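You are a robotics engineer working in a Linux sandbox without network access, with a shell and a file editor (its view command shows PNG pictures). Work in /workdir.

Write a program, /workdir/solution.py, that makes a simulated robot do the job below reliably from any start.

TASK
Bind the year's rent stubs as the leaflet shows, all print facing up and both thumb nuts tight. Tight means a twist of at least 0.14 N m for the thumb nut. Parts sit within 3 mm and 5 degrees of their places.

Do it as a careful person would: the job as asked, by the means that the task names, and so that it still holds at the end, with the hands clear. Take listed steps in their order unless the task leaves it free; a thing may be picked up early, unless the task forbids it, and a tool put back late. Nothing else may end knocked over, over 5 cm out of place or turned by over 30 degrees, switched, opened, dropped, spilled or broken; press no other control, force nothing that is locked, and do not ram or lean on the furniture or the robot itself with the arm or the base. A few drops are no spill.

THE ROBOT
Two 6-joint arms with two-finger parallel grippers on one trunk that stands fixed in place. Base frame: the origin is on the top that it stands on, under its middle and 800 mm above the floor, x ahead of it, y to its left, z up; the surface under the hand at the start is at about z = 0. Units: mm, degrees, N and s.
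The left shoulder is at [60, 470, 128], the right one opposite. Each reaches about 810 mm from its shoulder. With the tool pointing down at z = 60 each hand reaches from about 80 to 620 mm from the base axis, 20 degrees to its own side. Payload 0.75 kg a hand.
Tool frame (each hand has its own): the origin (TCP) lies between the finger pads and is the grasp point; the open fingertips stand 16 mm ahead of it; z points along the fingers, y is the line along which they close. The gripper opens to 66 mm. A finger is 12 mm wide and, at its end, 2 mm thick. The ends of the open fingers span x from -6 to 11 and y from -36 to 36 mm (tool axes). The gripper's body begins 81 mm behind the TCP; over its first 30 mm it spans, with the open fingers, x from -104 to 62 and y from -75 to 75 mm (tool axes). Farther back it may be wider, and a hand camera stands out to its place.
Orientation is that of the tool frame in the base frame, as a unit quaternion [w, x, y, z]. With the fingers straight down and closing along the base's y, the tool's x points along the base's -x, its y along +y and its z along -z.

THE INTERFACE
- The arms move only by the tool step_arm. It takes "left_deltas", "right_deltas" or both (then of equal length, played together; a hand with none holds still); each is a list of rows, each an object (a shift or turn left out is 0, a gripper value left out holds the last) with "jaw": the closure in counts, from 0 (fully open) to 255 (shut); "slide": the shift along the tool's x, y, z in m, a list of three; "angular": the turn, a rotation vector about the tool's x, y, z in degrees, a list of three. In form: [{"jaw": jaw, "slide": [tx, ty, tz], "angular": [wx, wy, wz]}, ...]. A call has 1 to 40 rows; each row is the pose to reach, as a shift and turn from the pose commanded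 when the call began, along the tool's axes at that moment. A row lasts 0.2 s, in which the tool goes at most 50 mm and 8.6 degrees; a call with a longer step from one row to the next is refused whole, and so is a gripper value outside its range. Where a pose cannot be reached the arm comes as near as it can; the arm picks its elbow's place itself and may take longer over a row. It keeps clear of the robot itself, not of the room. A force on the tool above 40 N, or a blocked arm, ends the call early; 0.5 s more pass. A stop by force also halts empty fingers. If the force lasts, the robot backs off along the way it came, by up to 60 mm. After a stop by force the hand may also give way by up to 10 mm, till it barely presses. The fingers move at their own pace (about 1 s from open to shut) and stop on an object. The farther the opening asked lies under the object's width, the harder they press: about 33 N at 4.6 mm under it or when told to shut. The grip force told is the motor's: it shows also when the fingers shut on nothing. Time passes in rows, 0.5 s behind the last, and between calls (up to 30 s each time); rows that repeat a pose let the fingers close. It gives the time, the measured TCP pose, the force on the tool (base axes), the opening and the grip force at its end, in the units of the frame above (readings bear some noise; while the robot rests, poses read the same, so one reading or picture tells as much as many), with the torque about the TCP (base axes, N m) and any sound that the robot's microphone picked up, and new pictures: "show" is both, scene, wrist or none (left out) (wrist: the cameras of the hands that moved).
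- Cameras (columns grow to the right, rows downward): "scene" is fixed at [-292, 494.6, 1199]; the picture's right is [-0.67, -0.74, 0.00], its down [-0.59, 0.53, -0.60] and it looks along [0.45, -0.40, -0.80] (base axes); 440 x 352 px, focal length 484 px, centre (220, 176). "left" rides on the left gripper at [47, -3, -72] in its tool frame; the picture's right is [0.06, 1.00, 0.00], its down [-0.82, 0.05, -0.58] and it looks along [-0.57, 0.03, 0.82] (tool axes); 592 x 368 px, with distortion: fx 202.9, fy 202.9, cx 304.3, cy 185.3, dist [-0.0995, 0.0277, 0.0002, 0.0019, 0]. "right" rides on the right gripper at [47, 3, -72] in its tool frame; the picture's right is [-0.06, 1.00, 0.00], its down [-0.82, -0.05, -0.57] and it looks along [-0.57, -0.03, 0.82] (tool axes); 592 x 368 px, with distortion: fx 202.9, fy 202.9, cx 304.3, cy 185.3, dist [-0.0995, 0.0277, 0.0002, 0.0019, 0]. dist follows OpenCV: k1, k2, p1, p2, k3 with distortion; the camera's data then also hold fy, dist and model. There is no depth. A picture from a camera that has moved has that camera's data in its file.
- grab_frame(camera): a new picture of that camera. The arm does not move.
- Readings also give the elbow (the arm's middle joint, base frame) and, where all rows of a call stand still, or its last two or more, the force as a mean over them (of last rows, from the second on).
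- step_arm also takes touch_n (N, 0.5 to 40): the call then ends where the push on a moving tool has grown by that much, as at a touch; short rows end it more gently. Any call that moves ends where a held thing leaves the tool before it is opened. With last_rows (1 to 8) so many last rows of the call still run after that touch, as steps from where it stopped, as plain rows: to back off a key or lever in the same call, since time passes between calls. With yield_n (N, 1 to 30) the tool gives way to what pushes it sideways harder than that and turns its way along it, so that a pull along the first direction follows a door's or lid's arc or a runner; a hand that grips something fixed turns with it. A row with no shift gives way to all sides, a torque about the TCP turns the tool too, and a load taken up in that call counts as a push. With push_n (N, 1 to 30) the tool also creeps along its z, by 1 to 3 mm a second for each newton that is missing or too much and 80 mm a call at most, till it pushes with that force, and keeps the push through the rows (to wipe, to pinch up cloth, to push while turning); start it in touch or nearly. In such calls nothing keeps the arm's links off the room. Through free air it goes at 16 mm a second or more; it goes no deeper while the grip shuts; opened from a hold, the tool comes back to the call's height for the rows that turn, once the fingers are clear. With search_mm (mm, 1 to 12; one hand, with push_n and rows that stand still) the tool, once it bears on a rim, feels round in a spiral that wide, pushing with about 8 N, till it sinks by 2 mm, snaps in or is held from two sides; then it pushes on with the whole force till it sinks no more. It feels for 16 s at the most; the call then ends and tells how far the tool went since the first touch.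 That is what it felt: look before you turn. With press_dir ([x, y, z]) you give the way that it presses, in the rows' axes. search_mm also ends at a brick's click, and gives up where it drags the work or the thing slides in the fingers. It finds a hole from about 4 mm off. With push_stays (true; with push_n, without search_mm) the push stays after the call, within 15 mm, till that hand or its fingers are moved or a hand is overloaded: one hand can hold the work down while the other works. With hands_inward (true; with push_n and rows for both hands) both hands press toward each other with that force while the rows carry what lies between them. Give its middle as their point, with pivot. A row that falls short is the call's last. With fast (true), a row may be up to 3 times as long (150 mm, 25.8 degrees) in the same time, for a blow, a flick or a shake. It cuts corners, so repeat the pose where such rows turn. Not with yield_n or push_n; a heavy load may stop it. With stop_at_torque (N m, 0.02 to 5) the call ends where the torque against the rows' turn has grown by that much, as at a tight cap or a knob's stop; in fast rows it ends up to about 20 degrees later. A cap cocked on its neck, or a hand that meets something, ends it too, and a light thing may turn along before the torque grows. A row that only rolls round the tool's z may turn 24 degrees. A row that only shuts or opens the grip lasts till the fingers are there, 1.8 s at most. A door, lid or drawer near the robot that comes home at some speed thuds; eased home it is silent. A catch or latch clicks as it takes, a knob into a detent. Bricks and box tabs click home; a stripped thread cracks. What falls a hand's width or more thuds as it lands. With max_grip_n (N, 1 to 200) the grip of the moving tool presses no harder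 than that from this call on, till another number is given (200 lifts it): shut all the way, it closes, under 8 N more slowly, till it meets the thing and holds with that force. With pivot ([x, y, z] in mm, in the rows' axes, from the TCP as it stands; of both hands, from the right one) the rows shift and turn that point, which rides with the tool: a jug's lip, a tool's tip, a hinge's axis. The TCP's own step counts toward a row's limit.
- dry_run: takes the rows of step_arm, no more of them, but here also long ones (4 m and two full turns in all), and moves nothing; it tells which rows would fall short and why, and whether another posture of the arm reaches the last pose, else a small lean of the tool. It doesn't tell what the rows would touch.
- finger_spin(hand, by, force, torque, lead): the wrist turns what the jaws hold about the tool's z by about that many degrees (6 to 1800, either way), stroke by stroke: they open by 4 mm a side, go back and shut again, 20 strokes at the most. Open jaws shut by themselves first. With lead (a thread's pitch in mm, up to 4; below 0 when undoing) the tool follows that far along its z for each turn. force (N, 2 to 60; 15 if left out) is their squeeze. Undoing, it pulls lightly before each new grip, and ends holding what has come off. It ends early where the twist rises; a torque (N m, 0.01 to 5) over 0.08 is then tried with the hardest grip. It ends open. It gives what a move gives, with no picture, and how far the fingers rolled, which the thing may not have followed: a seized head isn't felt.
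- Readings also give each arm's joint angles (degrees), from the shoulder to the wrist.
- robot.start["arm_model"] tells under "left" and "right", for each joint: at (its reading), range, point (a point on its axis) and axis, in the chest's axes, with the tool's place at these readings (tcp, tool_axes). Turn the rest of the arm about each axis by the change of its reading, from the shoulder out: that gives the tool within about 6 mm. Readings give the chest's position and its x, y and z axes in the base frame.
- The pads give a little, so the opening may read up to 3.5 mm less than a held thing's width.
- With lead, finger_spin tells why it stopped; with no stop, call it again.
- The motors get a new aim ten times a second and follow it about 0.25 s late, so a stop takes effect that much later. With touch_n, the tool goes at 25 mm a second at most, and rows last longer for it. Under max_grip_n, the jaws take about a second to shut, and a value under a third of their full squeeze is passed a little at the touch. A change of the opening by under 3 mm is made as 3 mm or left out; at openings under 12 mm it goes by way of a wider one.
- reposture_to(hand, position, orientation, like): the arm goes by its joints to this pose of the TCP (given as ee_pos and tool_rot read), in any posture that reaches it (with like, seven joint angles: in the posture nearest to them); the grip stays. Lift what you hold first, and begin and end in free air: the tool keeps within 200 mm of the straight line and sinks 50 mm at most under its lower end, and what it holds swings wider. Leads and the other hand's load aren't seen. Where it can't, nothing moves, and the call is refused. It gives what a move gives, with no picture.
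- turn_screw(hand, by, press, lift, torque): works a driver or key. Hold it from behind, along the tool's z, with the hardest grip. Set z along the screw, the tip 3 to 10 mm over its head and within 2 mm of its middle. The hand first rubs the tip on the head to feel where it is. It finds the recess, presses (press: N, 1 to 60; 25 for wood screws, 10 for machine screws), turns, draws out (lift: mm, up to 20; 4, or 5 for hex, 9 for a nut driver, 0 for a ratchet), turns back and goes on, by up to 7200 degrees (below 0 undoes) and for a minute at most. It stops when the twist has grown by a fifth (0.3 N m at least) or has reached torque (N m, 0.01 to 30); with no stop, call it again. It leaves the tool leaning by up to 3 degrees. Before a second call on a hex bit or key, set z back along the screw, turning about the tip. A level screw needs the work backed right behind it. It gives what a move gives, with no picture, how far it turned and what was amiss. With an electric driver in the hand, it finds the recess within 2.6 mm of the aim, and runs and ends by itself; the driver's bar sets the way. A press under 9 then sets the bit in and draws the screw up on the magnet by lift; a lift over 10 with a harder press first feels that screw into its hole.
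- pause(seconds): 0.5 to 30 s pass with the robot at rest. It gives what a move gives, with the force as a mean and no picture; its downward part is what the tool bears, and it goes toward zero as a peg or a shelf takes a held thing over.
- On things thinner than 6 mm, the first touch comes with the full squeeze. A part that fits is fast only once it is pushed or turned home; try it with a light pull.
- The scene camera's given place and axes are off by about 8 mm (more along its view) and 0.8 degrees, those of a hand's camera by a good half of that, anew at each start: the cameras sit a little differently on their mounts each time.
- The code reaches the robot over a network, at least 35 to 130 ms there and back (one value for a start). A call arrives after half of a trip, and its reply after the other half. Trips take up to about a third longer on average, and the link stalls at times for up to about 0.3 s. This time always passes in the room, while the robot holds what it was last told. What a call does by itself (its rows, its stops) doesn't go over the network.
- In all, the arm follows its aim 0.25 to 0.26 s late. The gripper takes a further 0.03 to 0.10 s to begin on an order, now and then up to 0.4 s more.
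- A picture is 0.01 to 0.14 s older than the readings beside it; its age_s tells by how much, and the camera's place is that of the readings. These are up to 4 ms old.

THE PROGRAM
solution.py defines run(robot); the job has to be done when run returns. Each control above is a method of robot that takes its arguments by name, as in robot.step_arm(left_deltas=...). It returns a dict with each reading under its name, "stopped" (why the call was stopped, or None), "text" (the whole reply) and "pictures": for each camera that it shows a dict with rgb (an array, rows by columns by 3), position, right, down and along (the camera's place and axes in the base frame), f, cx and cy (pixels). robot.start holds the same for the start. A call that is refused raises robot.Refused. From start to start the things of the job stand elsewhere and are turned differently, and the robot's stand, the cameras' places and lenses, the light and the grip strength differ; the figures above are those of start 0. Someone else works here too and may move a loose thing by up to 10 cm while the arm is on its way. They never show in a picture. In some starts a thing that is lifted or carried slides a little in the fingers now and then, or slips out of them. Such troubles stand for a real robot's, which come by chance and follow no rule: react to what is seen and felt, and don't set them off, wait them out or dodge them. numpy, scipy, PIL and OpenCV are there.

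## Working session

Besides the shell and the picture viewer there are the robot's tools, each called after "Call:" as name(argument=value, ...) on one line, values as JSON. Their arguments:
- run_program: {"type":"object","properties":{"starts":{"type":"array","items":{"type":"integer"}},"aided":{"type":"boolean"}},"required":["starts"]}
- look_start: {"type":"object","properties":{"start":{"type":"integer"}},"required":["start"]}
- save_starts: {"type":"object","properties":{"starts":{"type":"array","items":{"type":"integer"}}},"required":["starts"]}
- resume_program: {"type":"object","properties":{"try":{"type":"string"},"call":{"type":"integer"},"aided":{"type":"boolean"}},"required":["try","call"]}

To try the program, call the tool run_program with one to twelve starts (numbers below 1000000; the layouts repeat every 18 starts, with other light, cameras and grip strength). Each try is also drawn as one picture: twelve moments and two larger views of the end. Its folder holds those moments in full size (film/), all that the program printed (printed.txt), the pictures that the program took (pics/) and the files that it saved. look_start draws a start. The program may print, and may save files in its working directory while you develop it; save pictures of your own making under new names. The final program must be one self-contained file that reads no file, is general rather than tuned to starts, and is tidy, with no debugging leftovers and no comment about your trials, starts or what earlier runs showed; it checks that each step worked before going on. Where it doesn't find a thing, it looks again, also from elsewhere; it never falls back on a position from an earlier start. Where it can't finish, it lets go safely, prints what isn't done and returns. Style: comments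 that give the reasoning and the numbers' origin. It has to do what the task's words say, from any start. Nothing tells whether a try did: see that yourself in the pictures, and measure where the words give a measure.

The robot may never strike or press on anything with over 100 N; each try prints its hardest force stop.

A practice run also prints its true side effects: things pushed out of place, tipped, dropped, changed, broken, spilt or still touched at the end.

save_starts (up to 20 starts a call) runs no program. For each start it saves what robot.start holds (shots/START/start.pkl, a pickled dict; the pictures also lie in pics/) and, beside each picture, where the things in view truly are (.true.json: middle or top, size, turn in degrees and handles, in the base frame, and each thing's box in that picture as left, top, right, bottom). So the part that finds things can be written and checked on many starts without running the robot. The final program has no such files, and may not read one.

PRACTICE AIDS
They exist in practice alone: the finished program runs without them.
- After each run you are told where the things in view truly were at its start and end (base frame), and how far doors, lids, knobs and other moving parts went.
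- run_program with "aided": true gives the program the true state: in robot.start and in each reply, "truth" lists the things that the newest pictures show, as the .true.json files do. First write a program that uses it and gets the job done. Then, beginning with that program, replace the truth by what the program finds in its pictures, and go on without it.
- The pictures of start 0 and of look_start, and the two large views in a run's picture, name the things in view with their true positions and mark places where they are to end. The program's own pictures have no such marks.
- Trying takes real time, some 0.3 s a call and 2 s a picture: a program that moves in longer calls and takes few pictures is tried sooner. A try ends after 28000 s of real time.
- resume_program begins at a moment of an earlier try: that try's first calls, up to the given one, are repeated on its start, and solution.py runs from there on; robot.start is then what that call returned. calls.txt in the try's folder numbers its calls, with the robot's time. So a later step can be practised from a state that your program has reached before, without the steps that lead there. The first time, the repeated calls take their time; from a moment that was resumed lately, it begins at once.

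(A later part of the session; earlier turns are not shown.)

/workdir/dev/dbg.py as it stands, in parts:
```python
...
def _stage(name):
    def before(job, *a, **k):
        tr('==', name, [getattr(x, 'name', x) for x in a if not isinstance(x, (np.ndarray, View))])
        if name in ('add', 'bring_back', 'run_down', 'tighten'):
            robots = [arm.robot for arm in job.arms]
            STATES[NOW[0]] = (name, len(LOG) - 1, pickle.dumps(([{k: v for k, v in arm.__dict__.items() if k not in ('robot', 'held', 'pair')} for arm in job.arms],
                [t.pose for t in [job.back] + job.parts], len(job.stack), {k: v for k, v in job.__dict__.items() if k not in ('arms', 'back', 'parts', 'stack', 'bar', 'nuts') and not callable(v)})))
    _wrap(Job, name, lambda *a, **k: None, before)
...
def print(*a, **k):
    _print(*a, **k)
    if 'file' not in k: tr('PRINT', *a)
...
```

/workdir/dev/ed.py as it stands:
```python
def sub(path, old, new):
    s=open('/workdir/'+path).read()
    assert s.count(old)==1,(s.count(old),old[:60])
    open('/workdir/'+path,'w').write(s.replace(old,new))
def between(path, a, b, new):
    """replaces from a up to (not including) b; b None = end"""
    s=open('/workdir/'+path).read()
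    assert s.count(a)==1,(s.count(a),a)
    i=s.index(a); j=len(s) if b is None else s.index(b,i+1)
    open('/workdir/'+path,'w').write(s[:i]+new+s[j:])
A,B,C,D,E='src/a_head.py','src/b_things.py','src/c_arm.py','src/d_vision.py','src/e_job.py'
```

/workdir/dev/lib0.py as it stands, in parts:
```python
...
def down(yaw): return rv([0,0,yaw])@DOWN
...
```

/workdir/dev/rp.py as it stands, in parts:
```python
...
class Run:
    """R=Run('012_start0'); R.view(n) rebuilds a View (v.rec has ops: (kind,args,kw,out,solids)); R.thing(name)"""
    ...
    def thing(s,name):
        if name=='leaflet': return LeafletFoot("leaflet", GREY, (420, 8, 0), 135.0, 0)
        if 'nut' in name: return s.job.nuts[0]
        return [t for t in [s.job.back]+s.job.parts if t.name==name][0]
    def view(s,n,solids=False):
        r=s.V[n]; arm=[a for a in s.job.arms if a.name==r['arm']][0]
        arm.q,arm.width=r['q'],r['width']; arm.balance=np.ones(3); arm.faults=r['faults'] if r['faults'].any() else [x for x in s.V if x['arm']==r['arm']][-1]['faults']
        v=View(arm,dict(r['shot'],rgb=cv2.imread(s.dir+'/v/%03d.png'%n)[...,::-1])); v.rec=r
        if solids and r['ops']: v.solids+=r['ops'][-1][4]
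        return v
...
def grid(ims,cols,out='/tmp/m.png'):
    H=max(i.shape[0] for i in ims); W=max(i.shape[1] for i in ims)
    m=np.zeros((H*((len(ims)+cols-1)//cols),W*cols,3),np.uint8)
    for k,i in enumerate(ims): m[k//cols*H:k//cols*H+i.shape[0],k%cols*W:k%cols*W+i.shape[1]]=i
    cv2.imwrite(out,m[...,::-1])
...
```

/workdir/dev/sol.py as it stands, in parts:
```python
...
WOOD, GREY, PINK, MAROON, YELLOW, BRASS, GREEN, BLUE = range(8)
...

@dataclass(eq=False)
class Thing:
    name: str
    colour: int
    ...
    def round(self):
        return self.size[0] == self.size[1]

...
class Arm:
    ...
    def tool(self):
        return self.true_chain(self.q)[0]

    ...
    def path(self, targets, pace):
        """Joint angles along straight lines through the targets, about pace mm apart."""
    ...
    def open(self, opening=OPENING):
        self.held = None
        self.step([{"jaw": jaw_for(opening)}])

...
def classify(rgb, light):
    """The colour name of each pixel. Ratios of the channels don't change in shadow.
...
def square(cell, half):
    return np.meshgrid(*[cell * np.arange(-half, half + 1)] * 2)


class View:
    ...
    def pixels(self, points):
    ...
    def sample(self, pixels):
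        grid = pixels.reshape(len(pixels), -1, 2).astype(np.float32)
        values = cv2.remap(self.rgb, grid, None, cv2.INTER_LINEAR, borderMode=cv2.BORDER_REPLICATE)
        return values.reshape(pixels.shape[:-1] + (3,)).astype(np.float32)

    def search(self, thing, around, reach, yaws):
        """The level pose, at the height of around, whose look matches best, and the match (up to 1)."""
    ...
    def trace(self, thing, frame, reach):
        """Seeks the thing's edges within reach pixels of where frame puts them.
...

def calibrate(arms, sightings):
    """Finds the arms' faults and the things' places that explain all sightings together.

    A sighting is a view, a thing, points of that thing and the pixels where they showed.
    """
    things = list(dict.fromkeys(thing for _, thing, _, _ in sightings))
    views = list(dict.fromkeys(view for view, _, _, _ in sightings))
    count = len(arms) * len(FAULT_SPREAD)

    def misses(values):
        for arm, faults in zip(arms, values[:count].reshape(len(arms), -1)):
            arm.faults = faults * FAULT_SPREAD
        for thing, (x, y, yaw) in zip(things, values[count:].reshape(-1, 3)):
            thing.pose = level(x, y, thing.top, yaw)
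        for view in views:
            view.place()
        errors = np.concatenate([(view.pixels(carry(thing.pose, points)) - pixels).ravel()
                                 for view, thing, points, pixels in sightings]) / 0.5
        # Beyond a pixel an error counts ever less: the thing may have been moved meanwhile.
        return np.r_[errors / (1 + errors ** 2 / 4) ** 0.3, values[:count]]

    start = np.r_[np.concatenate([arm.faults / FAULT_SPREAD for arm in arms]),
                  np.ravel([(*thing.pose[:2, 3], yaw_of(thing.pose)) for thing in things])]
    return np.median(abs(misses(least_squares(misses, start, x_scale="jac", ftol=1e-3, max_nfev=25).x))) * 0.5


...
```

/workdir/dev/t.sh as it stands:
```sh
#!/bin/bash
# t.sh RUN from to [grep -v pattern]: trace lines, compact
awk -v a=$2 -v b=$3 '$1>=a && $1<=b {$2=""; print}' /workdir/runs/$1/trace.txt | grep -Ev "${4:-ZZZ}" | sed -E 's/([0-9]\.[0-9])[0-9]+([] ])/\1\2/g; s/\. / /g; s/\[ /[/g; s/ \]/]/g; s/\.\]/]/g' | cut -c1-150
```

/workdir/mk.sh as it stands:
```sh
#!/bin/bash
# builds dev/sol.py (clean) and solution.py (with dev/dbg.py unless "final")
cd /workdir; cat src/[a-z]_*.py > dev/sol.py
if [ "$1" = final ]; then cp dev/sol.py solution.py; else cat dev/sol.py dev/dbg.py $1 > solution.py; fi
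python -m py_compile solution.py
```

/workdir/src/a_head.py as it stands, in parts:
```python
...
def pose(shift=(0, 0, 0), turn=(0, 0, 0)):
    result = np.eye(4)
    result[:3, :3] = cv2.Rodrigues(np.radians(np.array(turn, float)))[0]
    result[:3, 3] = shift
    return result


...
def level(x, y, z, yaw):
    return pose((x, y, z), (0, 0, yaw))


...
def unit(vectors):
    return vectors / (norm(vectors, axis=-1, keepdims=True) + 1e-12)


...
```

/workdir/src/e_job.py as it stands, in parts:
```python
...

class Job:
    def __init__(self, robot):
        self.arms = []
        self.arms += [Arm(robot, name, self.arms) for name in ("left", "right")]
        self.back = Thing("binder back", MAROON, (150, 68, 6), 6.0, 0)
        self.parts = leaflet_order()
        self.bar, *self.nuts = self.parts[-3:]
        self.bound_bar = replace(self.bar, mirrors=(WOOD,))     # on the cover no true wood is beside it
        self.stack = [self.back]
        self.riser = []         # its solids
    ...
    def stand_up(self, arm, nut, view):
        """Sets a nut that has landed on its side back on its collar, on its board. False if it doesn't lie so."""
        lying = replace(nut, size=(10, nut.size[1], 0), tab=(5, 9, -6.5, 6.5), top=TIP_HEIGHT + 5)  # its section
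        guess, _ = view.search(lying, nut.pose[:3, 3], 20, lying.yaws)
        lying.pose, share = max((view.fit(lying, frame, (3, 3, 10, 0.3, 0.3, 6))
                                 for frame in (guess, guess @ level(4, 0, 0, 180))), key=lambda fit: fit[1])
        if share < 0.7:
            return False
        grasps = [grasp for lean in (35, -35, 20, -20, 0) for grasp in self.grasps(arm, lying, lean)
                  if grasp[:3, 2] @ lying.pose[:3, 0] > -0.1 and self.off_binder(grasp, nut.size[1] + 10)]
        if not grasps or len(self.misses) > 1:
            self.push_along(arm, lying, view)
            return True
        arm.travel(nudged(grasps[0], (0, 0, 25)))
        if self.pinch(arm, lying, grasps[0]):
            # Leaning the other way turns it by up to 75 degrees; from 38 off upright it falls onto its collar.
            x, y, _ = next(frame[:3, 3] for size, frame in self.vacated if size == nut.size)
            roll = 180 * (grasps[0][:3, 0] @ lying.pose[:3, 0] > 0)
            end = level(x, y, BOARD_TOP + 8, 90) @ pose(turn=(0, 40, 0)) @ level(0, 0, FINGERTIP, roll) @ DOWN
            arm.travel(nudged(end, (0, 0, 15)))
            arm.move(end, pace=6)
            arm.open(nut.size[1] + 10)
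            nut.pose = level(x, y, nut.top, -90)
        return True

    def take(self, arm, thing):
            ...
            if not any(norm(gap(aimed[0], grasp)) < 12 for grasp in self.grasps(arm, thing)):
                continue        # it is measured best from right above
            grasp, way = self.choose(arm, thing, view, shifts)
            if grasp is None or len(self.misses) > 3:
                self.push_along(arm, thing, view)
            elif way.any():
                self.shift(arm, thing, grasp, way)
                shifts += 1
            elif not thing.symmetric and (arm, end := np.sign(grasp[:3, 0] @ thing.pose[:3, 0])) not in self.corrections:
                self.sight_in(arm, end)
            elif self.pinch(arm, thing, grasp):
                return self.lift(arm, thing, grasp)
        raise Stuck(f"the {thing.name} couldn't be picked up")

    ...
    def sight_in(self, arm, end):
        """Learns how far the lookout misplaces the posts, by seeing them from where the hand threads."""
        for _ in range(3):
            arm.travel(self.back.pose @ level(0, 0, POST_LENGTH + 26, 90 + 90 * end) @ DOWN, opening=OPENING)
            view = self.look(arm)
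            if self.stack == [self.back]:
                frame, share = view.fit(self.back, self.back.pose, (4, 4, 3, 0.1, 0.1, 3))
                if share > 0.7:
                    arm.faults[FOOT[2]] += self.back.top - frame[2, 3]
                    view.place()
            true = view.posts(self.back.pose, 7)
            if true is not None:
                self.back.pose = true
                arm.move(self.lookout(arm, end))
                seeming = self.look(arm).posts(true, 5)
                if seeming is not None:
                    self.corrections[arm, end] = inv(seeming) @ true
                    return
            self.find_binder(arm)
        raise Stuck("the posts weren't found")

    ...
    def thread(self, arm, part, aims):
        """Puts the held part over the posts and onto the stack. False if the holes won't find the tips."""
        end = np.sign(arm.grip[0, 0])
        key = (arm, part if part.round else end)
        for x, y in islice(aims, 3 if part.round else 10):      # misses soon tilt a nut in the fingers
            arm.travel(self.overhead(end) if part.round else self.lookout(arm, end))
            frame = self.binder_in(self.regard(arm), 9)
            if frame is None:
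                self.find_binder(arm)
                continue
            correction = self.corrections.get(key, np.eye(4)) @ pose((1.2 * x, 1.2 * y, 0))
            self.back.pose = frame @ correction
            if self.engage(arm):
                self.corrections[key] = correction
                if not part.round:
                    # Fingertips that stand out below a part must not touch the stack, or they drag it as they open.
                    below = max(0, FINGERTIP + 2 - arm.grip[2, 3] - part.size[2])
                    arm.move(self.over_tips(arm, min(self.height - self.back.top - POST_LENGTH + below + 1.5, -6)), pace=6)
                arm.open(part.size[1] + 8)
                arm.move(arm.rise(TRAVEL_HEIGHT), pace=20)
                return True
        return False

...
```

```bash
cd /workdir && python - <<'E'
import sys; sys.path.insert(0,'dev')
from ed import *
sub(E,'self.corrections[arm, end] =','self.corrections[arm.name, end] =')
sub(E,'key = (arm, part if part.round else end)','key = (arm.name, part.name if part.round else end)')
sub(E,'''            elif not thing.symmetric and (arm, end := np.sign(grasp[:3, 0] @ thing.pose[:3, 0])) not in self.corrections:
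                self.sight_in(arm, end)
''','''            elif not thing.symmetric and (arm.name, end_of(inv(grasp) @ thing.pose)) not in self.corrections:
                self.sight_in(arm, arm.side)        # it can only be taken the other way round
''')
sub(E,'end = np.sign(arm.grip[0, 0])','end = end_of(arm.grip)')
sub(E,'''class Job:
''','''def end_of(grip):
    """Over which end of a held part the camera is: 1 for its x, -1 for the other."""
    return np.sign(grip[0, 0])


class Job:
''')
sub(E,'x, y, _ = next(frame[:3, 3] for size, frame in self.vacated if size == nut.size)','x, y = next((frame for size, frame in self.vacated if size == nut.size), nut.pose)[:2, 3]')
sub('dev/dbg.py',"'bar', 'nuts')","'bar', 'nuts', 'bound_bar')")
E
./mk.sh dev/x3.py
```

```text
(no output)
```

Call:
run_program(starts=[12,15], aided=true)

```text
start 12: the program ran to its end; ended at 615 s after 343 calls; force stops 0; side effects: none; picture: runs/034_start12/film.png
truly, at the start (base frame, mm): binder back middle [296.0, -22.0, 37.0], turned -96.0 degrees; stub block middle [345.0, 306.0, 14.0], turned -83.0 degrees; divider middle [417.0, -321.0, 16.0], turned -79.0 degrees; stub block middle [278.0, 161.0, 14.0], turned -83.0 degrees; divider middle [309.0, -204.0, 16.0], turned -79.0 degrees; stub block middle [361.0, 171.0, 14.0], turned -83.0 degrees; divider middle [390.0, -187.0, 16.0], turned -79.0 degrees; stub block middle [262.0, 297.0, 14.0], turned -83.0 degrees; divider middle [336.0, -337.0, 16.0], turned -79.0 degrees; binder cover middle [227.0, -216.0, 17.0], turned -79.0 degrees; clamp bar middle [180.0, 287.0, 17.0], turned -83.0 degrees; thumb nut middle [192.0, 187.0, 15.0], turned -83.0 degrees; thumb nut middle [216.0, 136.0,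 15.0], turned -79.0 degrees; stub board middle [271.0, 227.0, 8.0], turned -83.0 degrees; binder leaflet middle [617.0, 33.0, 268.0], turned -81.0 degrees; divider board middle [322.0, -268.0, 8.0], turned -79.0 degrees
truly, at the end (base frame, mm): 
truly, parts that move: punch lever turns from 0 (shut) to 60 (open) degrees: -0 at the start, -0 to -0 on the way, -0 at the end; postage label printer print button slides from 0 (shut) to 2 (open) mm: -0 at the start, -0 to -0 on the way, -0 at the end; punch waste drawer slides from 0 (shut) to 120 (open) mm: 0 at the start, 0 to 0 on the way, 0 at the end
FAILED the right thumb nut is out of reach
FAILED the right thumb nut is out of reach
FAILED the right thumb nut is out of reach
FAILED the right thumb nut is out of reach
FAILED the right thumb nut is out of reach
FAILED the right thumb nut is out of reach
FAILED the right thumb nut is out of reach
FAILED the right thumb nut is out of reach
FAILED the right thumb nut is out of reach
FAILED the right thumb nut is out of reach
FAILED the right thumb nut is out of reach
The stubs are bound and both thumb nuts are tight.
cpu 30

start 15: the program ran to its end; ended at 2484 s after 1165 calls; force stops 0; side effects: none; picture: runs/034_start15/film.png
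truly, at the start (base frame, mm): binder back middle [263.0, -6.0, 37.0], turned -79.0 degrees; stub block middle [316.0, 325.0, 14.0], turned -80.0 degrees; divider middle [404.0, -312.0, 16.0], turned -84.0 degrees; stub block middle [257.0, 177.0, 14.0], turned -80.0 degrees; divider middle [308.0, -185.0, 16.0], turned -84.0 degrees; stub block middle [339.0, 191.0, 14.0], turned -80.0 degrees; divider middle [391.0, -177.0, 16.0], turned -84.0 degrees; stub block middle [234.0, 311.0, 14.0], turned -80.0 degrees; divider middle [322.0, -321.0, 16.0], turned -84.0 degrees; binder cover middle [225.0, -189.0, 17.0], turned -84.0 degrees; clamp bar middle [152.0, 297.0, 17.0], turned -80.0 degrees; thumb nut middle [169.0, 198.0, 15.0], turned -80.0 degrees; thumb nut middle [178.0, 144.0, 15.0], turned -80.0 degrees; divider board middle [315.0, -251.0, 8.0], turned -84.0 degrees; binder leaflet middle [581.0, 52.0, 268.0], turned -85.0 degrees; stub board middle [246.0, 242.0, 8.0], turned -80.0 degrees
truly, at the end (base frame, mm): binder back middle [200.0, -12.0, 37.0], turned -81.0 degrees; stub block middle [317.0, 326.0, 14.0], turned -81.0 degrees; divider middle [404.0, -312.0, 16.0], turned -84.0 degrees; stub block middle [256.0, 179.0, 14.0], turned -81.0 degrees; divider middle [308.0, -185.0, 16.0], turned -84.0 degrees; stub block middle [338.0, 192.0, 14.0], turned -81.0 degrees; divider middle [391.0, -177.0, 16.0], turned -84.0 degrees; stub block middle [235.0, 313.0, 14.0], turned -81.0 degrees; divider middle [322.0, -321.0, 16.0], turned -84.0 degrees; binder cover middle [225.0, -189.0, 17.0], turned -84.0 degrees; clamp bar middle [153.0, 300.0, 17.0], turned -81.0 degrees; thumb nut middle [281.0, -101.0, 10.0], turned 95.0 degrees;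 thumb nut middle [135.0, -89.0, 10.0], turned -145.0 degrees; divider board middle [315.0, -251.0, 8.0], turned -84.0 degrees; stub board middle [246.0, 244.0, 8.0], turned -81.0 degrees; receipt pad middle [331.0, -568.0, 3.0], turned -77.0 degrees
truly, parts that move: postage label printer print button slides from 0 (shut) to 2 (open) mm: -0 at the start, -0 to -0 on the way, -0 at the end; punch waste drawer slides from 0 (shut) to 120 (open) mm: 0 at the start, 0 to 0 on the way, 0 at the end
FAILED the right thumb nut couldn't be picked up
FAILED the right thumb nut couldn't be picked up
FAILED the right thumb nut couldn't be picked up
FAILED the right thumb nut couldn't be picked up
FAILED the right thumb nut couldn't be picked up
FAILED the right thumb nut couldn't be picked up
FAILED the right thumb nut couldn't be picked up
FAILED the right thumb nut couldn't be picked up
FAILED the right thumb nut couldn't be picked up
FAILED the right thumb nut couldn't be picked up
The stubs are bound and both thumb nuts are tight.
cpu 71
```

```bash
cd /workdir; for s in 12 15; do echo == $s; grep -E "TRUTH|INDUCED|stand_up|PRINT|push_along|draw_out" runs/034_start$s/trace.txt | awk '{$2="";print}' | sed 's/\.0//g' | cut -c1-120 | head -62; done
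```

```text
== 12
72  TRUTH held [([192, 187, 15], 0), ([216, 135, 45], 0)]
72  INDUCED left the tool 3
78  TRUTH fell [([192, 187, 15], 0), ([212, 170, 15], 180)]
86  TRUTH held [([193, 187, 47], 0), ([212, 170, 15], 180)]
87  INDUCED left the tool 4
93  TRUTH fell [([221, 113, 15], 0), ([212, 170, 15], 180)]
101  TRUTH held [([221, 114, 44], 0), ([212, 170, 15], 180)]
101  INDUCED left the tool 3
107  TRUTH fell [([222, 112, 15], 0), ([212, 170, 15], 180)]
115  TRUTH held [([222, 112, 44], 0), ([212, 170, 15], 180)]
115  INDUCED left the tool 6
121  TRUTH fell [([199, 64, 7], 180), ([212, 170, 15], 180)]
129  TRUTH held [([199, 64, 7], 180), ([212, 170, 46], 180)]
129  INDUCED left the tool 6
135  TRUTH fell [([199, 64, 7], 180), ([216, 88, 15], 180)]
146  TRUTH held [([199, 65, 36], 180), ([215, 90, 15], 180)]
147  INDUCED left the tool 2
153  TRUTH fell [([216, 136, 15], 180), ([215, 90, 15], 180)]
161  TRUTH held [([217, 135, 46], 179), ([215, 90, 15], 180)]
161  INDUCED left the tool 8
167  TRUTH fell [([217, 135, 46], 179), ([215, 90, 15], 180)]
175  TRUTH held [([217, 135, 46], 179), ([215, 90, 15], 180)]
176  INDUCED left the tool 4
182  TRUTH fell [([217, 135, 46], 179), ([215, 90, 15], 180)]
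190  TRUTH held [([217, 135, 46], 179), ([215, 90, 15], 180)]
190  INDUCED left the tool 3
196  TRUTH fell [([217, 135, 46], 179), ([215, 90, 15], 180)]
204  TRUTH held [([217, 135, 46], 179), ([215, 90, 15], 180)]
204  INDUCED left the tool 3
210  TRUTH fell [([217, 135, 46], 179), ([215, 90, 15], 180)]
218  TRUTH held [([217, 135, 46], 179), ([215, 90, 15], 180)]
218  INDUCED left the tool 2
224  TRUTH fell [([217, 135, 46], 179), ([215, 90, 15], 180)]
232  TRUTH held [([217, 135, 46], 179), ([215, 90, 15], 180)]
232  INDUCED left the tool 6
238  TRUTH fell [([217, 135, 46], 179), ([215, 90, 15], 180)]
246  TRUTH held [([217, 135, 46], 179), ([215, 90, 15], 180)]
247  INDUCED left the tool 8
253  TRUTH fell [([217, 135, 46], 179), ([215, 90, 15], 180)]
253  == draw_out ['left', 'right thumb nut']
253  PRINT FAILED the right thumb nut is out of reach
259  TRUTH fell [([217, 135, 46], 179), ([215, 90, 15], 180)]
261  == draw_out ['left', 'right thumb nut']
261  PRINT FAILED the right thumb nut is out of reach
267  TRUTH fell [([217, 135, 46], 179), ([215, 90, 15], 180)]
269  == draw_out ['left', 'right thumb nut']
269  PRINT FAILED the right thumb nut is out of reach
275  TRUTH fell [([217, 135, 46], 179), ([215, 90, 15], 180)]
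277  == draw_out ['left', 'right thumb nut']
277  PRINT FAILED the right thumb nut is out of reach
283  TRUTH fell [([217, 135, 46], 179), ([215, 90, 15], 180)]
285  == draw_out ['left', 'right thumb nut']
285  PRINT FAILED the right thumb nut is out of reach
295  TRUTH fell [([217, 135, 46], 179), ([215, 90, 15], 180)]
297  == draw_out ['left', 'right thumb nut']
297  PRINT FAILED the right thumb nut is out of reach
303  TRUTH fell [([217, 135, 46], 179), ([215, 90, 15], 180)]
305  == draw_out ['left', 'right thumb nut']
305  PRINT FAILED the right thumb nut is out of reach
311  TRUTH fell [([217, 135, 46], 179), ([215, 90, 15], 180)]
313  == draw_out ['left', 'right thumb nut']
313  PRINT FAILED the right thumb nut is out of reach
== 15
72  TRUTH held [([170, 198, 46], 0), ([178, 144, 15], 0)]
72  INDUCED left the tool 10
78  TRUTH fell [([281, -101, 10], 90), ([178, 144, 15], 0)]
86  TRUTH held [([281, -101, 10], 90), ([179, 143, 45], 0)]
87  INDUCED left the tool 7
93  TRUTH fell [([281, -101, 10], 90), ([197, 82, 10], 90)]
173  PRINT FAILED the right thumb nut couldn't be picked up
179  TRUTH fell [([281, -101, 10], 90), ([197, 82, 10], 90)]
262  == stand_up
266  PRINT FAILED the right thumb nut couldn't be picked up
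272  TRUTH fell [([281, -101, 10], 90), ([197, 82, 10], 90)]
347  == stand_up
360  == stand_up
362  == push_along ['left', 'right thumb nut']
364  == stand_up
366  PRINT FAILED the right thumb nut couldn't be picked up
374  TRUTH fell [([281, -101, 10], 90), ([194, 104, 15], 0)]
382  TRUTH held [([281, -101, 10], 90), ([194, 103, 41], 5)]
383  INDUCED left the tool 4
389  TRUTH fell [([281, -101, 10], 90), ([176, 174, 15], 0)]
397  TRUTH held [([281, -101, 10], 90), ([178, 174, 45], 0)]
397  INDUCED left the tool 8
403  TRUTH fell [([281, -101, 10], 90), ([197, 13, 13], 180)]
415  TRUTH held [([281, -101, 10], 90), ([197, 13, 37], 180)]
416  INDUCED left the tool 8
422  TRUTH fell [([281, -101, 10], 90), ([182, 79, 7], 180)]
435  TRUTH held [([281, -101, 10], 90), ([182, 81, 35], 180)]
436  INDUCED left the tool 5
442  TRUTH fell [([281, -101, 10], 90), ([179, 151, 15], 180)]
450  TRUTH held [([281, -101, 10], 90), ([179, 152, 45], 180)]
451  INDUCED left the tool 4
457  TRUTH fell [([281, -101, 10], 90), ([175, 179, 15], 180)]
465  TRUTH held [([281, -101, 10], 90), ([175, 177, 46], 180)]
465  INDUCED left the tool 4
471  TRUTH fell [([281, -101, 10], 90), ([181, 152, 15], 180)]
479  TRUTH held [([281, -101, 10], 90), ([182, 152, 45], 180)]
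480  INDUCED left the tool 6
486  TRUTH fell [([281, -101, 10], 90), ([187, 115, 15], 180)]
494  TRUTH held [([281, -101, 10], 90), ([186, 115, 45], 180)]
495  INDUCED left the tool 7
501  TRUTH fell [([281, -101, 10], 90), ([196, 71, 9], 45)]
509  TRUTH held [([281, -101, 10], 90), ([196, 72, 38], 45)]
510  INDUCED left the tool 2
516  TRUTH fell [([281, -101, 10], 90), ([169, 190, 17], 45)]
527  TRUTH held [([281, -101, 10], 90), ([168, 190, 48], 40)]
527  INDUCED left the tool 6
533  TRUTH fell [([281, -101, 10], 90), ([194, 90, 12], 130)]
541  TRUTH held [([281, -101, 10], 90), ([194, 89, 42], 135)]
542  INDUCED left the tool 5
548  TRUTH fell [([281, -101, 10], 90), ([181, 153, 15], 180)]
556  TRUTH held [([281, -101, 10], 90), ([181, 152, 45], 180)]
557  INDUCED left the tool 10
563  TRUTH fell [([281, -101, 10], 90), ([135, -89, 10], 90)]
643  PRINT FAILED the right thumb nut couldn't be picked up
649  TRUTH fell [([281, -101, 10], 90), ([135, -89, 10], 90)]
729  PRINT FAILED the right thumb nut couldn't be picked up
735  TRUTH fell [([281, -101, 10], 90), ([135, -89, 10], 90)]
815  PRINT FAILED the right thumb nut couldn't be picked up
821  TRUTH fell [([281, -101, 10], 90), ([135, -89, 10], 90)]
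901  PRINT FAILED the right thumb nut couldn't be picked up
907  TRUTH fell [([281, -101, 10], 90), ([135, -89, 10], 90)]
987  PRINT FAILED the right thumb nut couldn't be picked up
```

```bash
cd /workdir && python - <<'E'
import glob,re,pickle
for f in sorted(glob.glob('runs/0[123]*/trace.txt')):
    if '032_' in f or '034_' in f: continue
    cur=None; out=[]; n=0; nn=0; ts=0
    for l in open(f):
        if '== add' in l or '== tighten' in l or '== fasten' in l: cur=re.findall(r"== (.*)",l)[0]
        if '== thread' in l: n+=1; nn+='nut' in l
        if '  shut' in l:
            try: ts=float(l.split()[1])
            except: pass
        if 'left the tool' in l: out.append((cur,l.split()[0],round(float(l.split()[1])-ts,1) if re.match(r'[\d.]+$',l.split()[1]) else ''))
    if n: print(f.split('/')[1],n,nn,out)
for r in sorted(glob.glob('runs/032*')):
    L,V,S=pickle.load(open(r+'/log.pkl','rb')); last=None; o=[]
    for i,e in enumerate(L):
        t=e[2].get('truth')
        if t:
            t=t if isinstance(t,list) else sum(t.values(),[])
            s=sorted(round(x['tilt']/45)*45 for x in t if 'nut' in x['name'])
            if len(s)==2 and s!=last: o.append((i,s)); last=s
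    print(r,o, 'last truth',max(i for i,e in enumerate(L) if e[2].get('truth')),len(L))
E
grep -h "left the tool" runs/031_start*/trace.txt | head -3 | cut -c1-300
```

```text
012_start0 1 0 []
012_start14 1 0 []
013_start0 1 0 []
013_start14 1 0 []
013_start4 1 0 []
015_start0 2 0 []
016_start0 1 0 []
016_start14 9 0 []
016_start4 6 0 []
017_start0 9 0 []
017_start4 4 0 []
017_start9 1 0 [("add ['pink stub block']", '70', 5.9)]
018_start0 1 0 []
022_start0 2 2 []
027_start1 1 0 []
027_start13 1 0 []
027_start14 1 0 []
027_start2 1 0 []
027_start4 1 0 []
027_start9 1 0 []
028_start1 6 0 [("add ['pink stub block']", '82', 3.8)]
028_start13 12 2 [("tighten ['left thumb nut']", '587', 31.1)]
028_start14 12 2 [("tighten ['right thumb nut']", '491', 12.9), ("tighten ['right thumb nut']", '511', 1.7)]
028_start2 5 0 []
028_start4 12 2 [("tighten ['right thumb nut']", '451', 3.7)]
028_start9 9 0 [("add ['pink divider']", '100', 6.0), ("add ['green stub block']", '266', 4.3), ("add ['green divider']", '333', 4.2), ("add ['green divider']", '362', 1.5), ("add ['green divider']", '374', 1.4)]
031_start1 13 2 [("add ['blue stub block']", '217', 3.9)]
031_start2 14 3 [("add ['blue stub block']", '252', 8.7), ("add ['blue divider']", '324', 14.0)]
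031_start3 14 2 [("add ['blue divider']", '228', 1.9), ("add ['blue divider']", '242', 4.3), ("add ['blue divider']", '256', 5.0)]
031_start5 14 2 [("add ['clamp bar']", '394', 16.8)]
031_start6 17 6 []
031_start9 13 2 [("add ['green divider']", '203', 3.7), ("add ['left thumb nut']", '383', 1.8)]
runs/032_start10 [(0, [0, 0])] last truth 1505 1506
runs/032_start11 [(0, [0, 0]), (632, [0, 90])] last truth 792 793
runs/032_start7 [(0, [0, 0]), (504, [0, 45]), (591, [0, 0]), (651, [0, 45]), (748, [0, 90])] last truth 886 887
runs/032_start8 [(0, [0, 0])] last truth 755 756
 217  360.3 TEXT step_arm stopped in row 7 (left hand): the held thing left the tool; the commanded pose is now the measured one
 252  404.1 TEXT step_arm stopped in row 11 (left hand): the held thing left the tool; the commanded pose is now the measured one
 324  513.0 TEXT step_arm stopped in row 5 (right hand): the held thing left the tool; the commanded pose is now the measured one
```

```bash
cd /workdir && python - <<'E'
import sys,glob,re; sys.path.insert(0,'dev')
from rp import *
ims=[]
for run in ('034_start12','034_start15'):
    R=Run(run); nut=R.job.nuts[0]; k=0
    for l in open(f'runs/{run}/trace.txt'):
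        m=re.search(r'SPOT v(\d+) \w+ thumb nut (\w+) \[(.*?)\]',l)
        if m: last=m; share=l.split()[-1]
        if 'TRUTH held' in l:
            c=int(l.split()[0]); t=max(eval(l.split('held')[1]),key=lambda x:x[0][2]); k+=1
            if run=='034_start12' and k not in (1,5,6) or run=='034_start15' and k not in (1,5,6,7,12,13,14): continue
            v=R.view(int(last.group(1))); p=np.array(last.group(3).split(),float)
            im=cv2.resize(cv2.getRectSubPix(v.rgb,(70,70),tuple(v.pixels(p))),(180,180),interpolation=cv2.INTER_CUBIC)
            cv2.putText(im,f't{t[1]} z{p[2]:.0f} {share}',(2,12),0,.45,(0,255,0))
            h=R.view([n for n,x in enumerate(R.V) if x['call']<=c][-1])
            ims.append(np.vstack([im,cv2.resize(h.rgb[125:205,262:342],(180,180),interpolation=cv2.INTER_CUBIC)]))
grid(ims,10)
E
```

```text
(no output)
```

View /tmp/m.png

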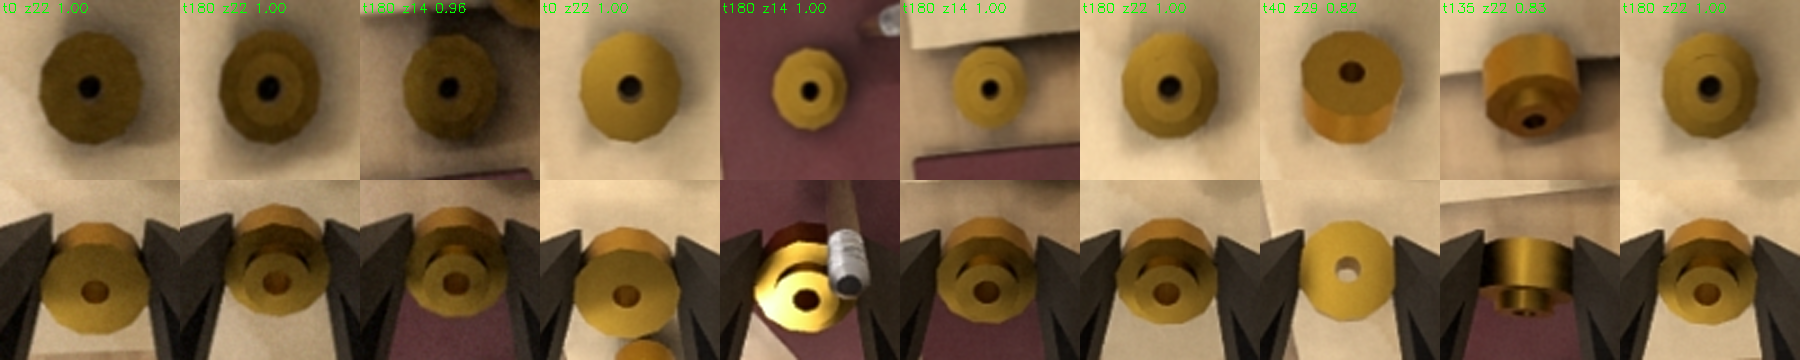

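```bash
cd /workdir && dev/t.sh 034_start15 257 266; dev/t.sh 034_start15 342 382 "search|CHOICE"; dev/t.sh 034_start12 247 253
```

```text
257  move l [200 73 38] err [0.7 -0.0 -0.3 -0.2 -0.0 0.2] F [1.7, -1.4, 2.8] w 31.9
258  move l [200 73 36] err [0.7 0.1 -0.3 -0.0 -0 0.2] F [-1.4, 6.5, 1.8] w 31.9
259  move l [200 73 34] err [0.9 -0.7 -0.0 -0.4 -0.0 0.2] F [0.4, 1.5, 3.4] w 31.9
260  move l [200 73 32] err [0.9 -0.7 1.9 -0.4 -0.0 0.2] F [-1.0, 3.9, 5.0] w 31.9
261  shut 15.9 0.2
262  == stand_up
263  move l [198 48 72] err [0.8 -0.4 0.0 -0.2 -0.0 -0.0] F [0.2, -1.5, 3.3] w 66.1
264  v109 search right thumb nut [200 82 102] match 0.84
264  v109 fit right thumb nut z 19.3 d [-0.4 0.9 -2.7 -0 0 -2.0] share 0.58
264  v109 fit right thumb nut z 26.1 d [-0.2 0.3 4.1 0 -0 -1.2] share 0.53
264  SPOT v109 right thumb nut False [198 86 22] yaw -90 tilt [0 0] share 0.58
264  == find ['left', 'right thumb nut']
265  move l [178 86 220] err [0.4 0.0 -1.0 0.3 0.1 0.1] F [1.5, -0.4, -3.8] w 66.1
266  v110 search right thumb nut [263.9 -21.0 -90] match 0.30
266  v110 search right thumb nut [282 130 -90] match 0.74
266  PRINT FAILED the right thumb nut couldn't be picked up
266  == give_up []
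342  move l [199 82 39] err [0.3 -0.6 0.2 -0.1 -0.1 0.3] F [0.9, -0.2, 2.3] w 31.3
343  move l [199 82 37] err [-0.9 -0.4 -0.5 0.0 0.2 -0.1] F [-0.5, -0.6, 2.3] w 31.3
344  move l [199 82 35] err [-0.4 -0.2 -0.3 0.2 0.1 -0.3] F [0.0, 0.1, 2.5] w 31.3
345  move l [199 82 33] err [0.4 -0.4 0.6 -0.0 0.0 0.3] F [0.0, -2.1, 1.5] w 31.3
346  TEXT step_arm stopped in row 2 (left hand): the held thing left the tool; the commanded pose is now the measured one
346  shut 14.8 1.6
347  == stand_up
348  move l [198 83 120] err [0.4 0.0 -2.0 0.3 0.1 -0.0] F [0.6, -1.1, -4.6] w 31.9
350  move l [198 48 72] err [0.6 0.2 0.8 -0.0 0.0 -0.2] F [0.8, -1.0, 3.1] w 65.8
351  v145 fit right thumb nut z 21.1 d [-0.0 1.4 -0.8 0 0 0.9] share 0.74
351  v145 fit right thumb nut z 27.3 d [-0.5 -2.1 5.3 -0 -0 -0.2] share 0.58
352  move l [199 82 57] err [0.8 -0.5 -0.1 0.1 0.1 0.2] F [0.0, -1.2, 3.3] w 65.8
354  move l [199 82 42] err [-0.0 -0.1 -0.1 -0.1 0.0 0.3] F [1.0, -1.2, 2.2] w 31.0
355  move l [199 82 38] err [-0.1 -0.2 -0.2 -0.1 -0.0 0.0] F [1.7, -0.7, 3.5] w 31.0
356  move l [199 82 36] err [-0.0 0.1 0.4 -0.0 0.0 -0.1] F [-2.1, 2.4, 1.7] w 31.0
357  move l [199 82 34] err [-0.3 0.3 0.2 -0.1 0.0 -0.0] F [0.5, -1.7, 2.3] w 31.0
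358  move l [199 82 32] err [-0.1 -0.6 -0 0.0 0.1 -0.0] F [-1.8, 7.2, 0.1] w 31.0
359  shut 15.7 5.2
360  == stand_up
361  move l [198 48 72] err [0.3 0.1 1.5 -0.2 0.0 0.0] F [0.0, -0.7, 4.2] w 65.8
362  v146 fit right thumb nut z 20.1 d [-0.4 1.3 -1.8 -0 0.0 -2.8] share 0.74
362  v146 fit right thumb nut z 27.2 d [-0.3 -1.9 5.1 0 -0 -2.9] share 0.53
362  == push_along ['left', 'right thumb nut']
363  move l [196 63 51] err [1.0 -0.1 -0.4 -0.1 0.0 0.3] F [0.4, 0.0, 3.4] w 18.0
364  move l [190 100 56] err [-0.0 0 -0.3 0.0 0.1 -0.0] F [-0.7, 0.6, -4.4] w 0.0
364  == stand_up
365  move l [198 48 72] err [0 -0.1 0.1 -0.1 0.0 0.1] F [0.6, -0.4, 2.8] w 66.1
366  v147 fit right thumb nut z 19.9 d [0.9 -0.1 -2.1 -0 0 1.6] share 0.58
366  v147 fit right thumb nut z 22.0 d [0 0 0 0 0 0] share 0.00
366  SPOT v147 right thumb nut True [195.7 104.6 22] yaw -90 tilt [0 -0] share 1.00
366  PRINT FAILED the right thumb nut couldn't be picked up
366  == give_up []
368  move l [220 300 180] err [-0.4 -0.9 0.8 -0.2 -0.0 -0.2] F [2.4, -3.9, 1.2] w 66.1
370  move r [221 -300 182] err [0 0 0 0 0 0] F [0.8, 0.1, 0.7] w 66.1
372  move r [220 -300 180] err [1.2 0.4 -0.9 0.1 0.0 0.1] F [1.4, -1.5, 2.8] w 66.1
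372  == find ['left', 'right thumb nut']
373  move l [210 200 220] err [0.4 -0.3 -1.3 0.3 0.3 0.0] F [-2.3, 5.5, -3.4] w 66.1
374  TRUTH fell [([281.0, -101.0, 10.0], 90), ([194.0, 104.0, 15.0], 0)]
374  == take ['left', 'right thumb nut']
375  move l [196 66 72] err [-0.2 -0.1 0.8 -0.1 0.0 -0.0] F [0.4, -0.9, 2.9] w 66.1
376  v149 fit right thumb nut z 19.6 d [1.6 -0.2 -2.4 -0 0 0.6] share 0.63
376  v149 fit right thumb nut z 22.0 d [0 -0 0 0 0 0] share 0.00
376  SPOT v149 right thumb nut True [195.8 104.4 22] yaw -90 tilt [-0 -0] share 1.00
378  move l [196 104 43] err [0.8 -0.7 0.2 -0.2 0.0 -0.0] F [-1.2, -1.9, 3.5] w 31.0
379  move l [196 104 27] err [0.3 -0.2 0.4 -0.2 0.0 0.2] F [0.8, -1.2, 2.3] w 31.0
380  shut 19.7 17.1
381  move l [196 104 57] err [-0.3 -0.0 -1.9 0.2 0.1 -0.2] F [-0.3, 0.5, -5.2] w 19.7
382  v150 fit right thumb nut z 50.4 d [-1.3 0.3 -0 -0.0 0.0 -0] share 0.96
382  TRUTH held [([281.0, -101.0, 10.0], 90), ([194.0, 103.0, 41.0], 5)]
247  move l [219 134 56] err [0.2 0.4 -1.7 -0.0 0.0 0.0] F [0.1, -1.0, 2.0] w 19.7
247  INDUCED left the tool 8
249  == find ['left', 'right thumb nut']
250  move l [217 -30 120] err [-0.5 1.0 -4.1 0.3 0.1 -0.0] F [-0.7, 2.4, -3.4] w 30.7
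252  move l [196 -28 220] err [-0.0 0.1 0.3 -0.0 -0.0 0.1] F [-2.8, 14.2, -5.3] w 65.8
253  v63 search right thumb nut [263.5 -90.9 -90] match 0.94
253  v63 search right thumb nut [316.1 -73.8 -90] match 0.90
253  TRUTH fell [([217.0, 135.0, 46.0], 179), ([215.0, 90.0, 15.0], 180)]
253  == take ['left', 'right thumb nut']
253  == draw_out ['left', 'right thumb nut']
253  PRINT FAILED the right thumb nut is out of reach
253  == give_up []
```

View /workdir/runs/034_start12/film.png

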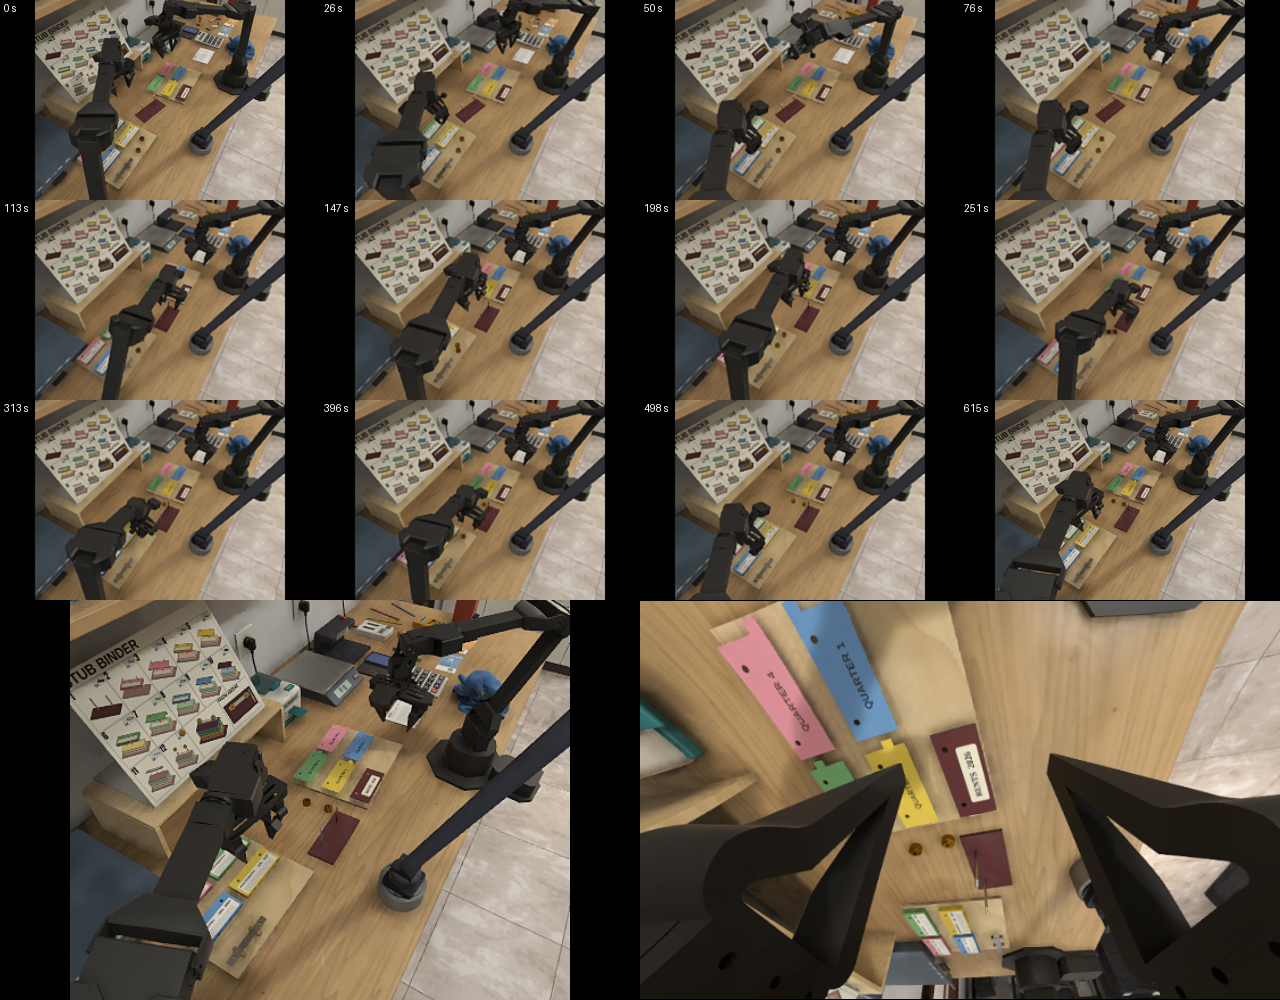

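```bash
cd /workdir && python - <<'E'
import sys; sys.path.insert(0,'dev')
from ed import *
sub(B,'''

@dataclass(eq=False)''','''
# The rims of a nut's head and collar, from the head's middle, and the ways in which a fallen nut
# comes to rest: upright, upside down, or tilted by a multiple of 45 degrees to any side.
NUT_RIMS = np.array([(radius * np.cos(angle), radius * np.sin(angle), z) for angle in np.radians(range(0, 360, 15))
                     for radius, z in ((10.9, 5), (10.9, -5), (6.5, -9))])
NUT_RESTS = [(0, 0), (180, 0), *product((45, 90, 135), range(0, 360, 6))]


@dataclass(eq=False)''')
sub(D,'''

def calibrate''','''
    def nut_rests(self, around):
        """For each of NUT_RESTS, how well outline and bore match the nut near there, and the ray to its head."""
        eye, cell, half = self.camera[:3, 3], 0.5, 70
        ray = unit(around - eye)
        right = unit(np.cross(self.camera[:3, 1], ray))
        plane = np.array([right, np.cross(ray, right)]) * cell      # square to the line of sight
        points = around + np.stack(square(1, half), -1) @ plane
        rgb = self.sample(self.pixels(points))
        brass = np.uint8(np.isin(classify(rgb, self.light), (YELLOW, BRASS)))
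        blobs = cv2.findContours(cv2.morphologyEx(brass, cv2.MORPH_OPEN, np.ones((5, 5))), cv2.RETR_EXTERNAL,
                                 cv2.CHAIN_APPROX_SIMPLE)[0]
        blobs = [blob for blob in map(hull_of, blobs) if 200 < blob[2] * cell ** 2 < 700]
        if not blobs:
            return None
        outline, middle, area = min(blobs, key=lambda blob: norm(blob[1] - half))
        matches, rays = [], []
        for tilt, yaw in NUT_RESTS:
            axes = (level(0, 0, 0, yaw) @ pose(turn=(0, -tilt, 0)))[:3, :3]
            drawn = axes.T @ plane.T
            shape, centre, size = hull_of(NUT_RIMS @ drawn)
            scale, facing = np.sqrt(area / size), -axes[:, 2] @ ray
            head = middle - scale * centre
            overlap = cv2.intersectConvexConvex(np.float32(head + scale * shape), outline)[0] / area
            # The bore is darker than the face round it. Whether that is the head's or the collar's tells up from down.
            rings = [unit(NUT_RIMS * (1, 1, 0)) * radius + (0, 0, 5 if facing > 0 else -9) for radius in (1.8, 4)]
            bore, face = np.log(cv2.remap(rgb[..., 1] + 2, np.float32(head + scale * (rings @ drawn)), None,
                                          cv2.INTER_LINEAR, borderMode=cv2.BORDER_REPLICATE))
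            matches.append(overlap + 0.1 * abs(facing) * np.tanh((face - bore) / 0.15).mean())
            rays.append(unit(around + (head - half) @ plane - eye))
        return np.array(matches), np.array(rays)


def hull_of(points):
    """The convex outline of points in a plane, its middle and its area."""
    outline = cv2.convexHull(np.float32(points))[:, 0]
    moments = cv2.moments(outline)
    return outline, np.array([moments["m10"], moments["m01"]]) / (moments["m00"] + 1e-9), moments["m00"]


def nut_rest(views, around):
    """A nut's tilt, and a level frame in its head with x toward the collar. None unless it shows in all views."""
    found = [view.nut_rests(around) for view in views]
    if None in found:
        return None
    best = sum(matches for matches, _ in found).argmax()
    across = [np.eye(3) - np.outer(rays[best], rays[best]) for _, rays in found]
    head = np.linalg.solve(sum(across), sum(one @ view.camera[:3, 3] for one, view in zip(across, views)))
    tilt, yaw = NUT_RESTS[best]
    return tilt, level(*head, yaw)


def calibrate''')
E
./mk.sh; cat > /tmp/nr.py <<'E'
import sys,glob,re; sys.path.insert(0,'dev')
from rp import *
T=np.array(NUT_RESTS)[:,0]
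for run in ['034_start12','034_start15']+sorted(x.split('/')[-1] for x in glob.glob('runs/03[12]*')):
    R=Run(run); o=[]
    for n,r in enumerate(R.V[:-1]):
        h=R.V[n+1]
        if not r['held'] and h['held'] and 'nut' in h['held'] and r['ops']:
            f=max([x[3] for x in r['ops'] if x[0]=='fit'],key=lambda x:x[1])[0]
            v=R.view(n); a=v.nut_rests(f[:3,3]-(0,0,5)); w=R.view(n+1); b=w.nut_rests((w.tool@h['grip'])[:3,3]-(0,0,5))
            t=R.L[h['call']][2].get('truth'); tt='?'
            if t: tt=max([x for x in t if 'nut' in x['name']],key=lambda x:x['centre'][2])['tilt']
            if a is None or b is None: o.append(f'{tt}:None'); continue
            m=a[0]+b[0]; k=m.argmax()
            o.append(f'{tt}:{T[k]}({100*(m[k]-m[T!=T[k]].max()):.0f})')
    print(run,*o)
E
time python /tmp/nr.py
```

```text
034_start12 0:0(7) 0:180(0) 0:0(7) 0:0(7) 180:180(7) 180:180(6) 179:45(4) ?:180(2) ?:180(7) ?:180(7) ?:180(7) ?:180(7) ?:180(2)
034_start15 0:180(4) 0:0(6) 5:0(5) 0:0(5) 180:0(0) 180:180(7) 180:180(8) 180:180(7) 180:180(7) 180:180(6) 45:45(10) 40:45(6) 135:135(2) 180:180(7)
031_start1 ?:180(2) ?:0(7)
031_start2 ?:0(10) ?:0(9) ?:0(9)
031_start3 ?:0(9) ?:0(8)
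031_start5 ?:0(7) ?:0(9)
031_start6 ?:0(6) ?:0(8) ?:0(7) ?:0(8) ?:0(7) ?:0(6)
031_start9 ?:0(7) ?:0(7)
032_start10 0:0(5) 0:0(4) 0:0(7) 0:0(7) 0:0(7) 0:0(6) 0:0(6) 0:0(6) 0:0(6) 0:0(6)
032_start11 0:0(4) 0:0(5)
032_start7 0:0(6) 0:0(5) 0:0(6) 0:0(6) 0:0(8) 45:45(11) 90:90(6)
032_start8 0:0(4) 0:180(2) 0:0(5) 0:0(5)
real	0m5.719s
user	0m5.597s
sys	0m0.206s
```

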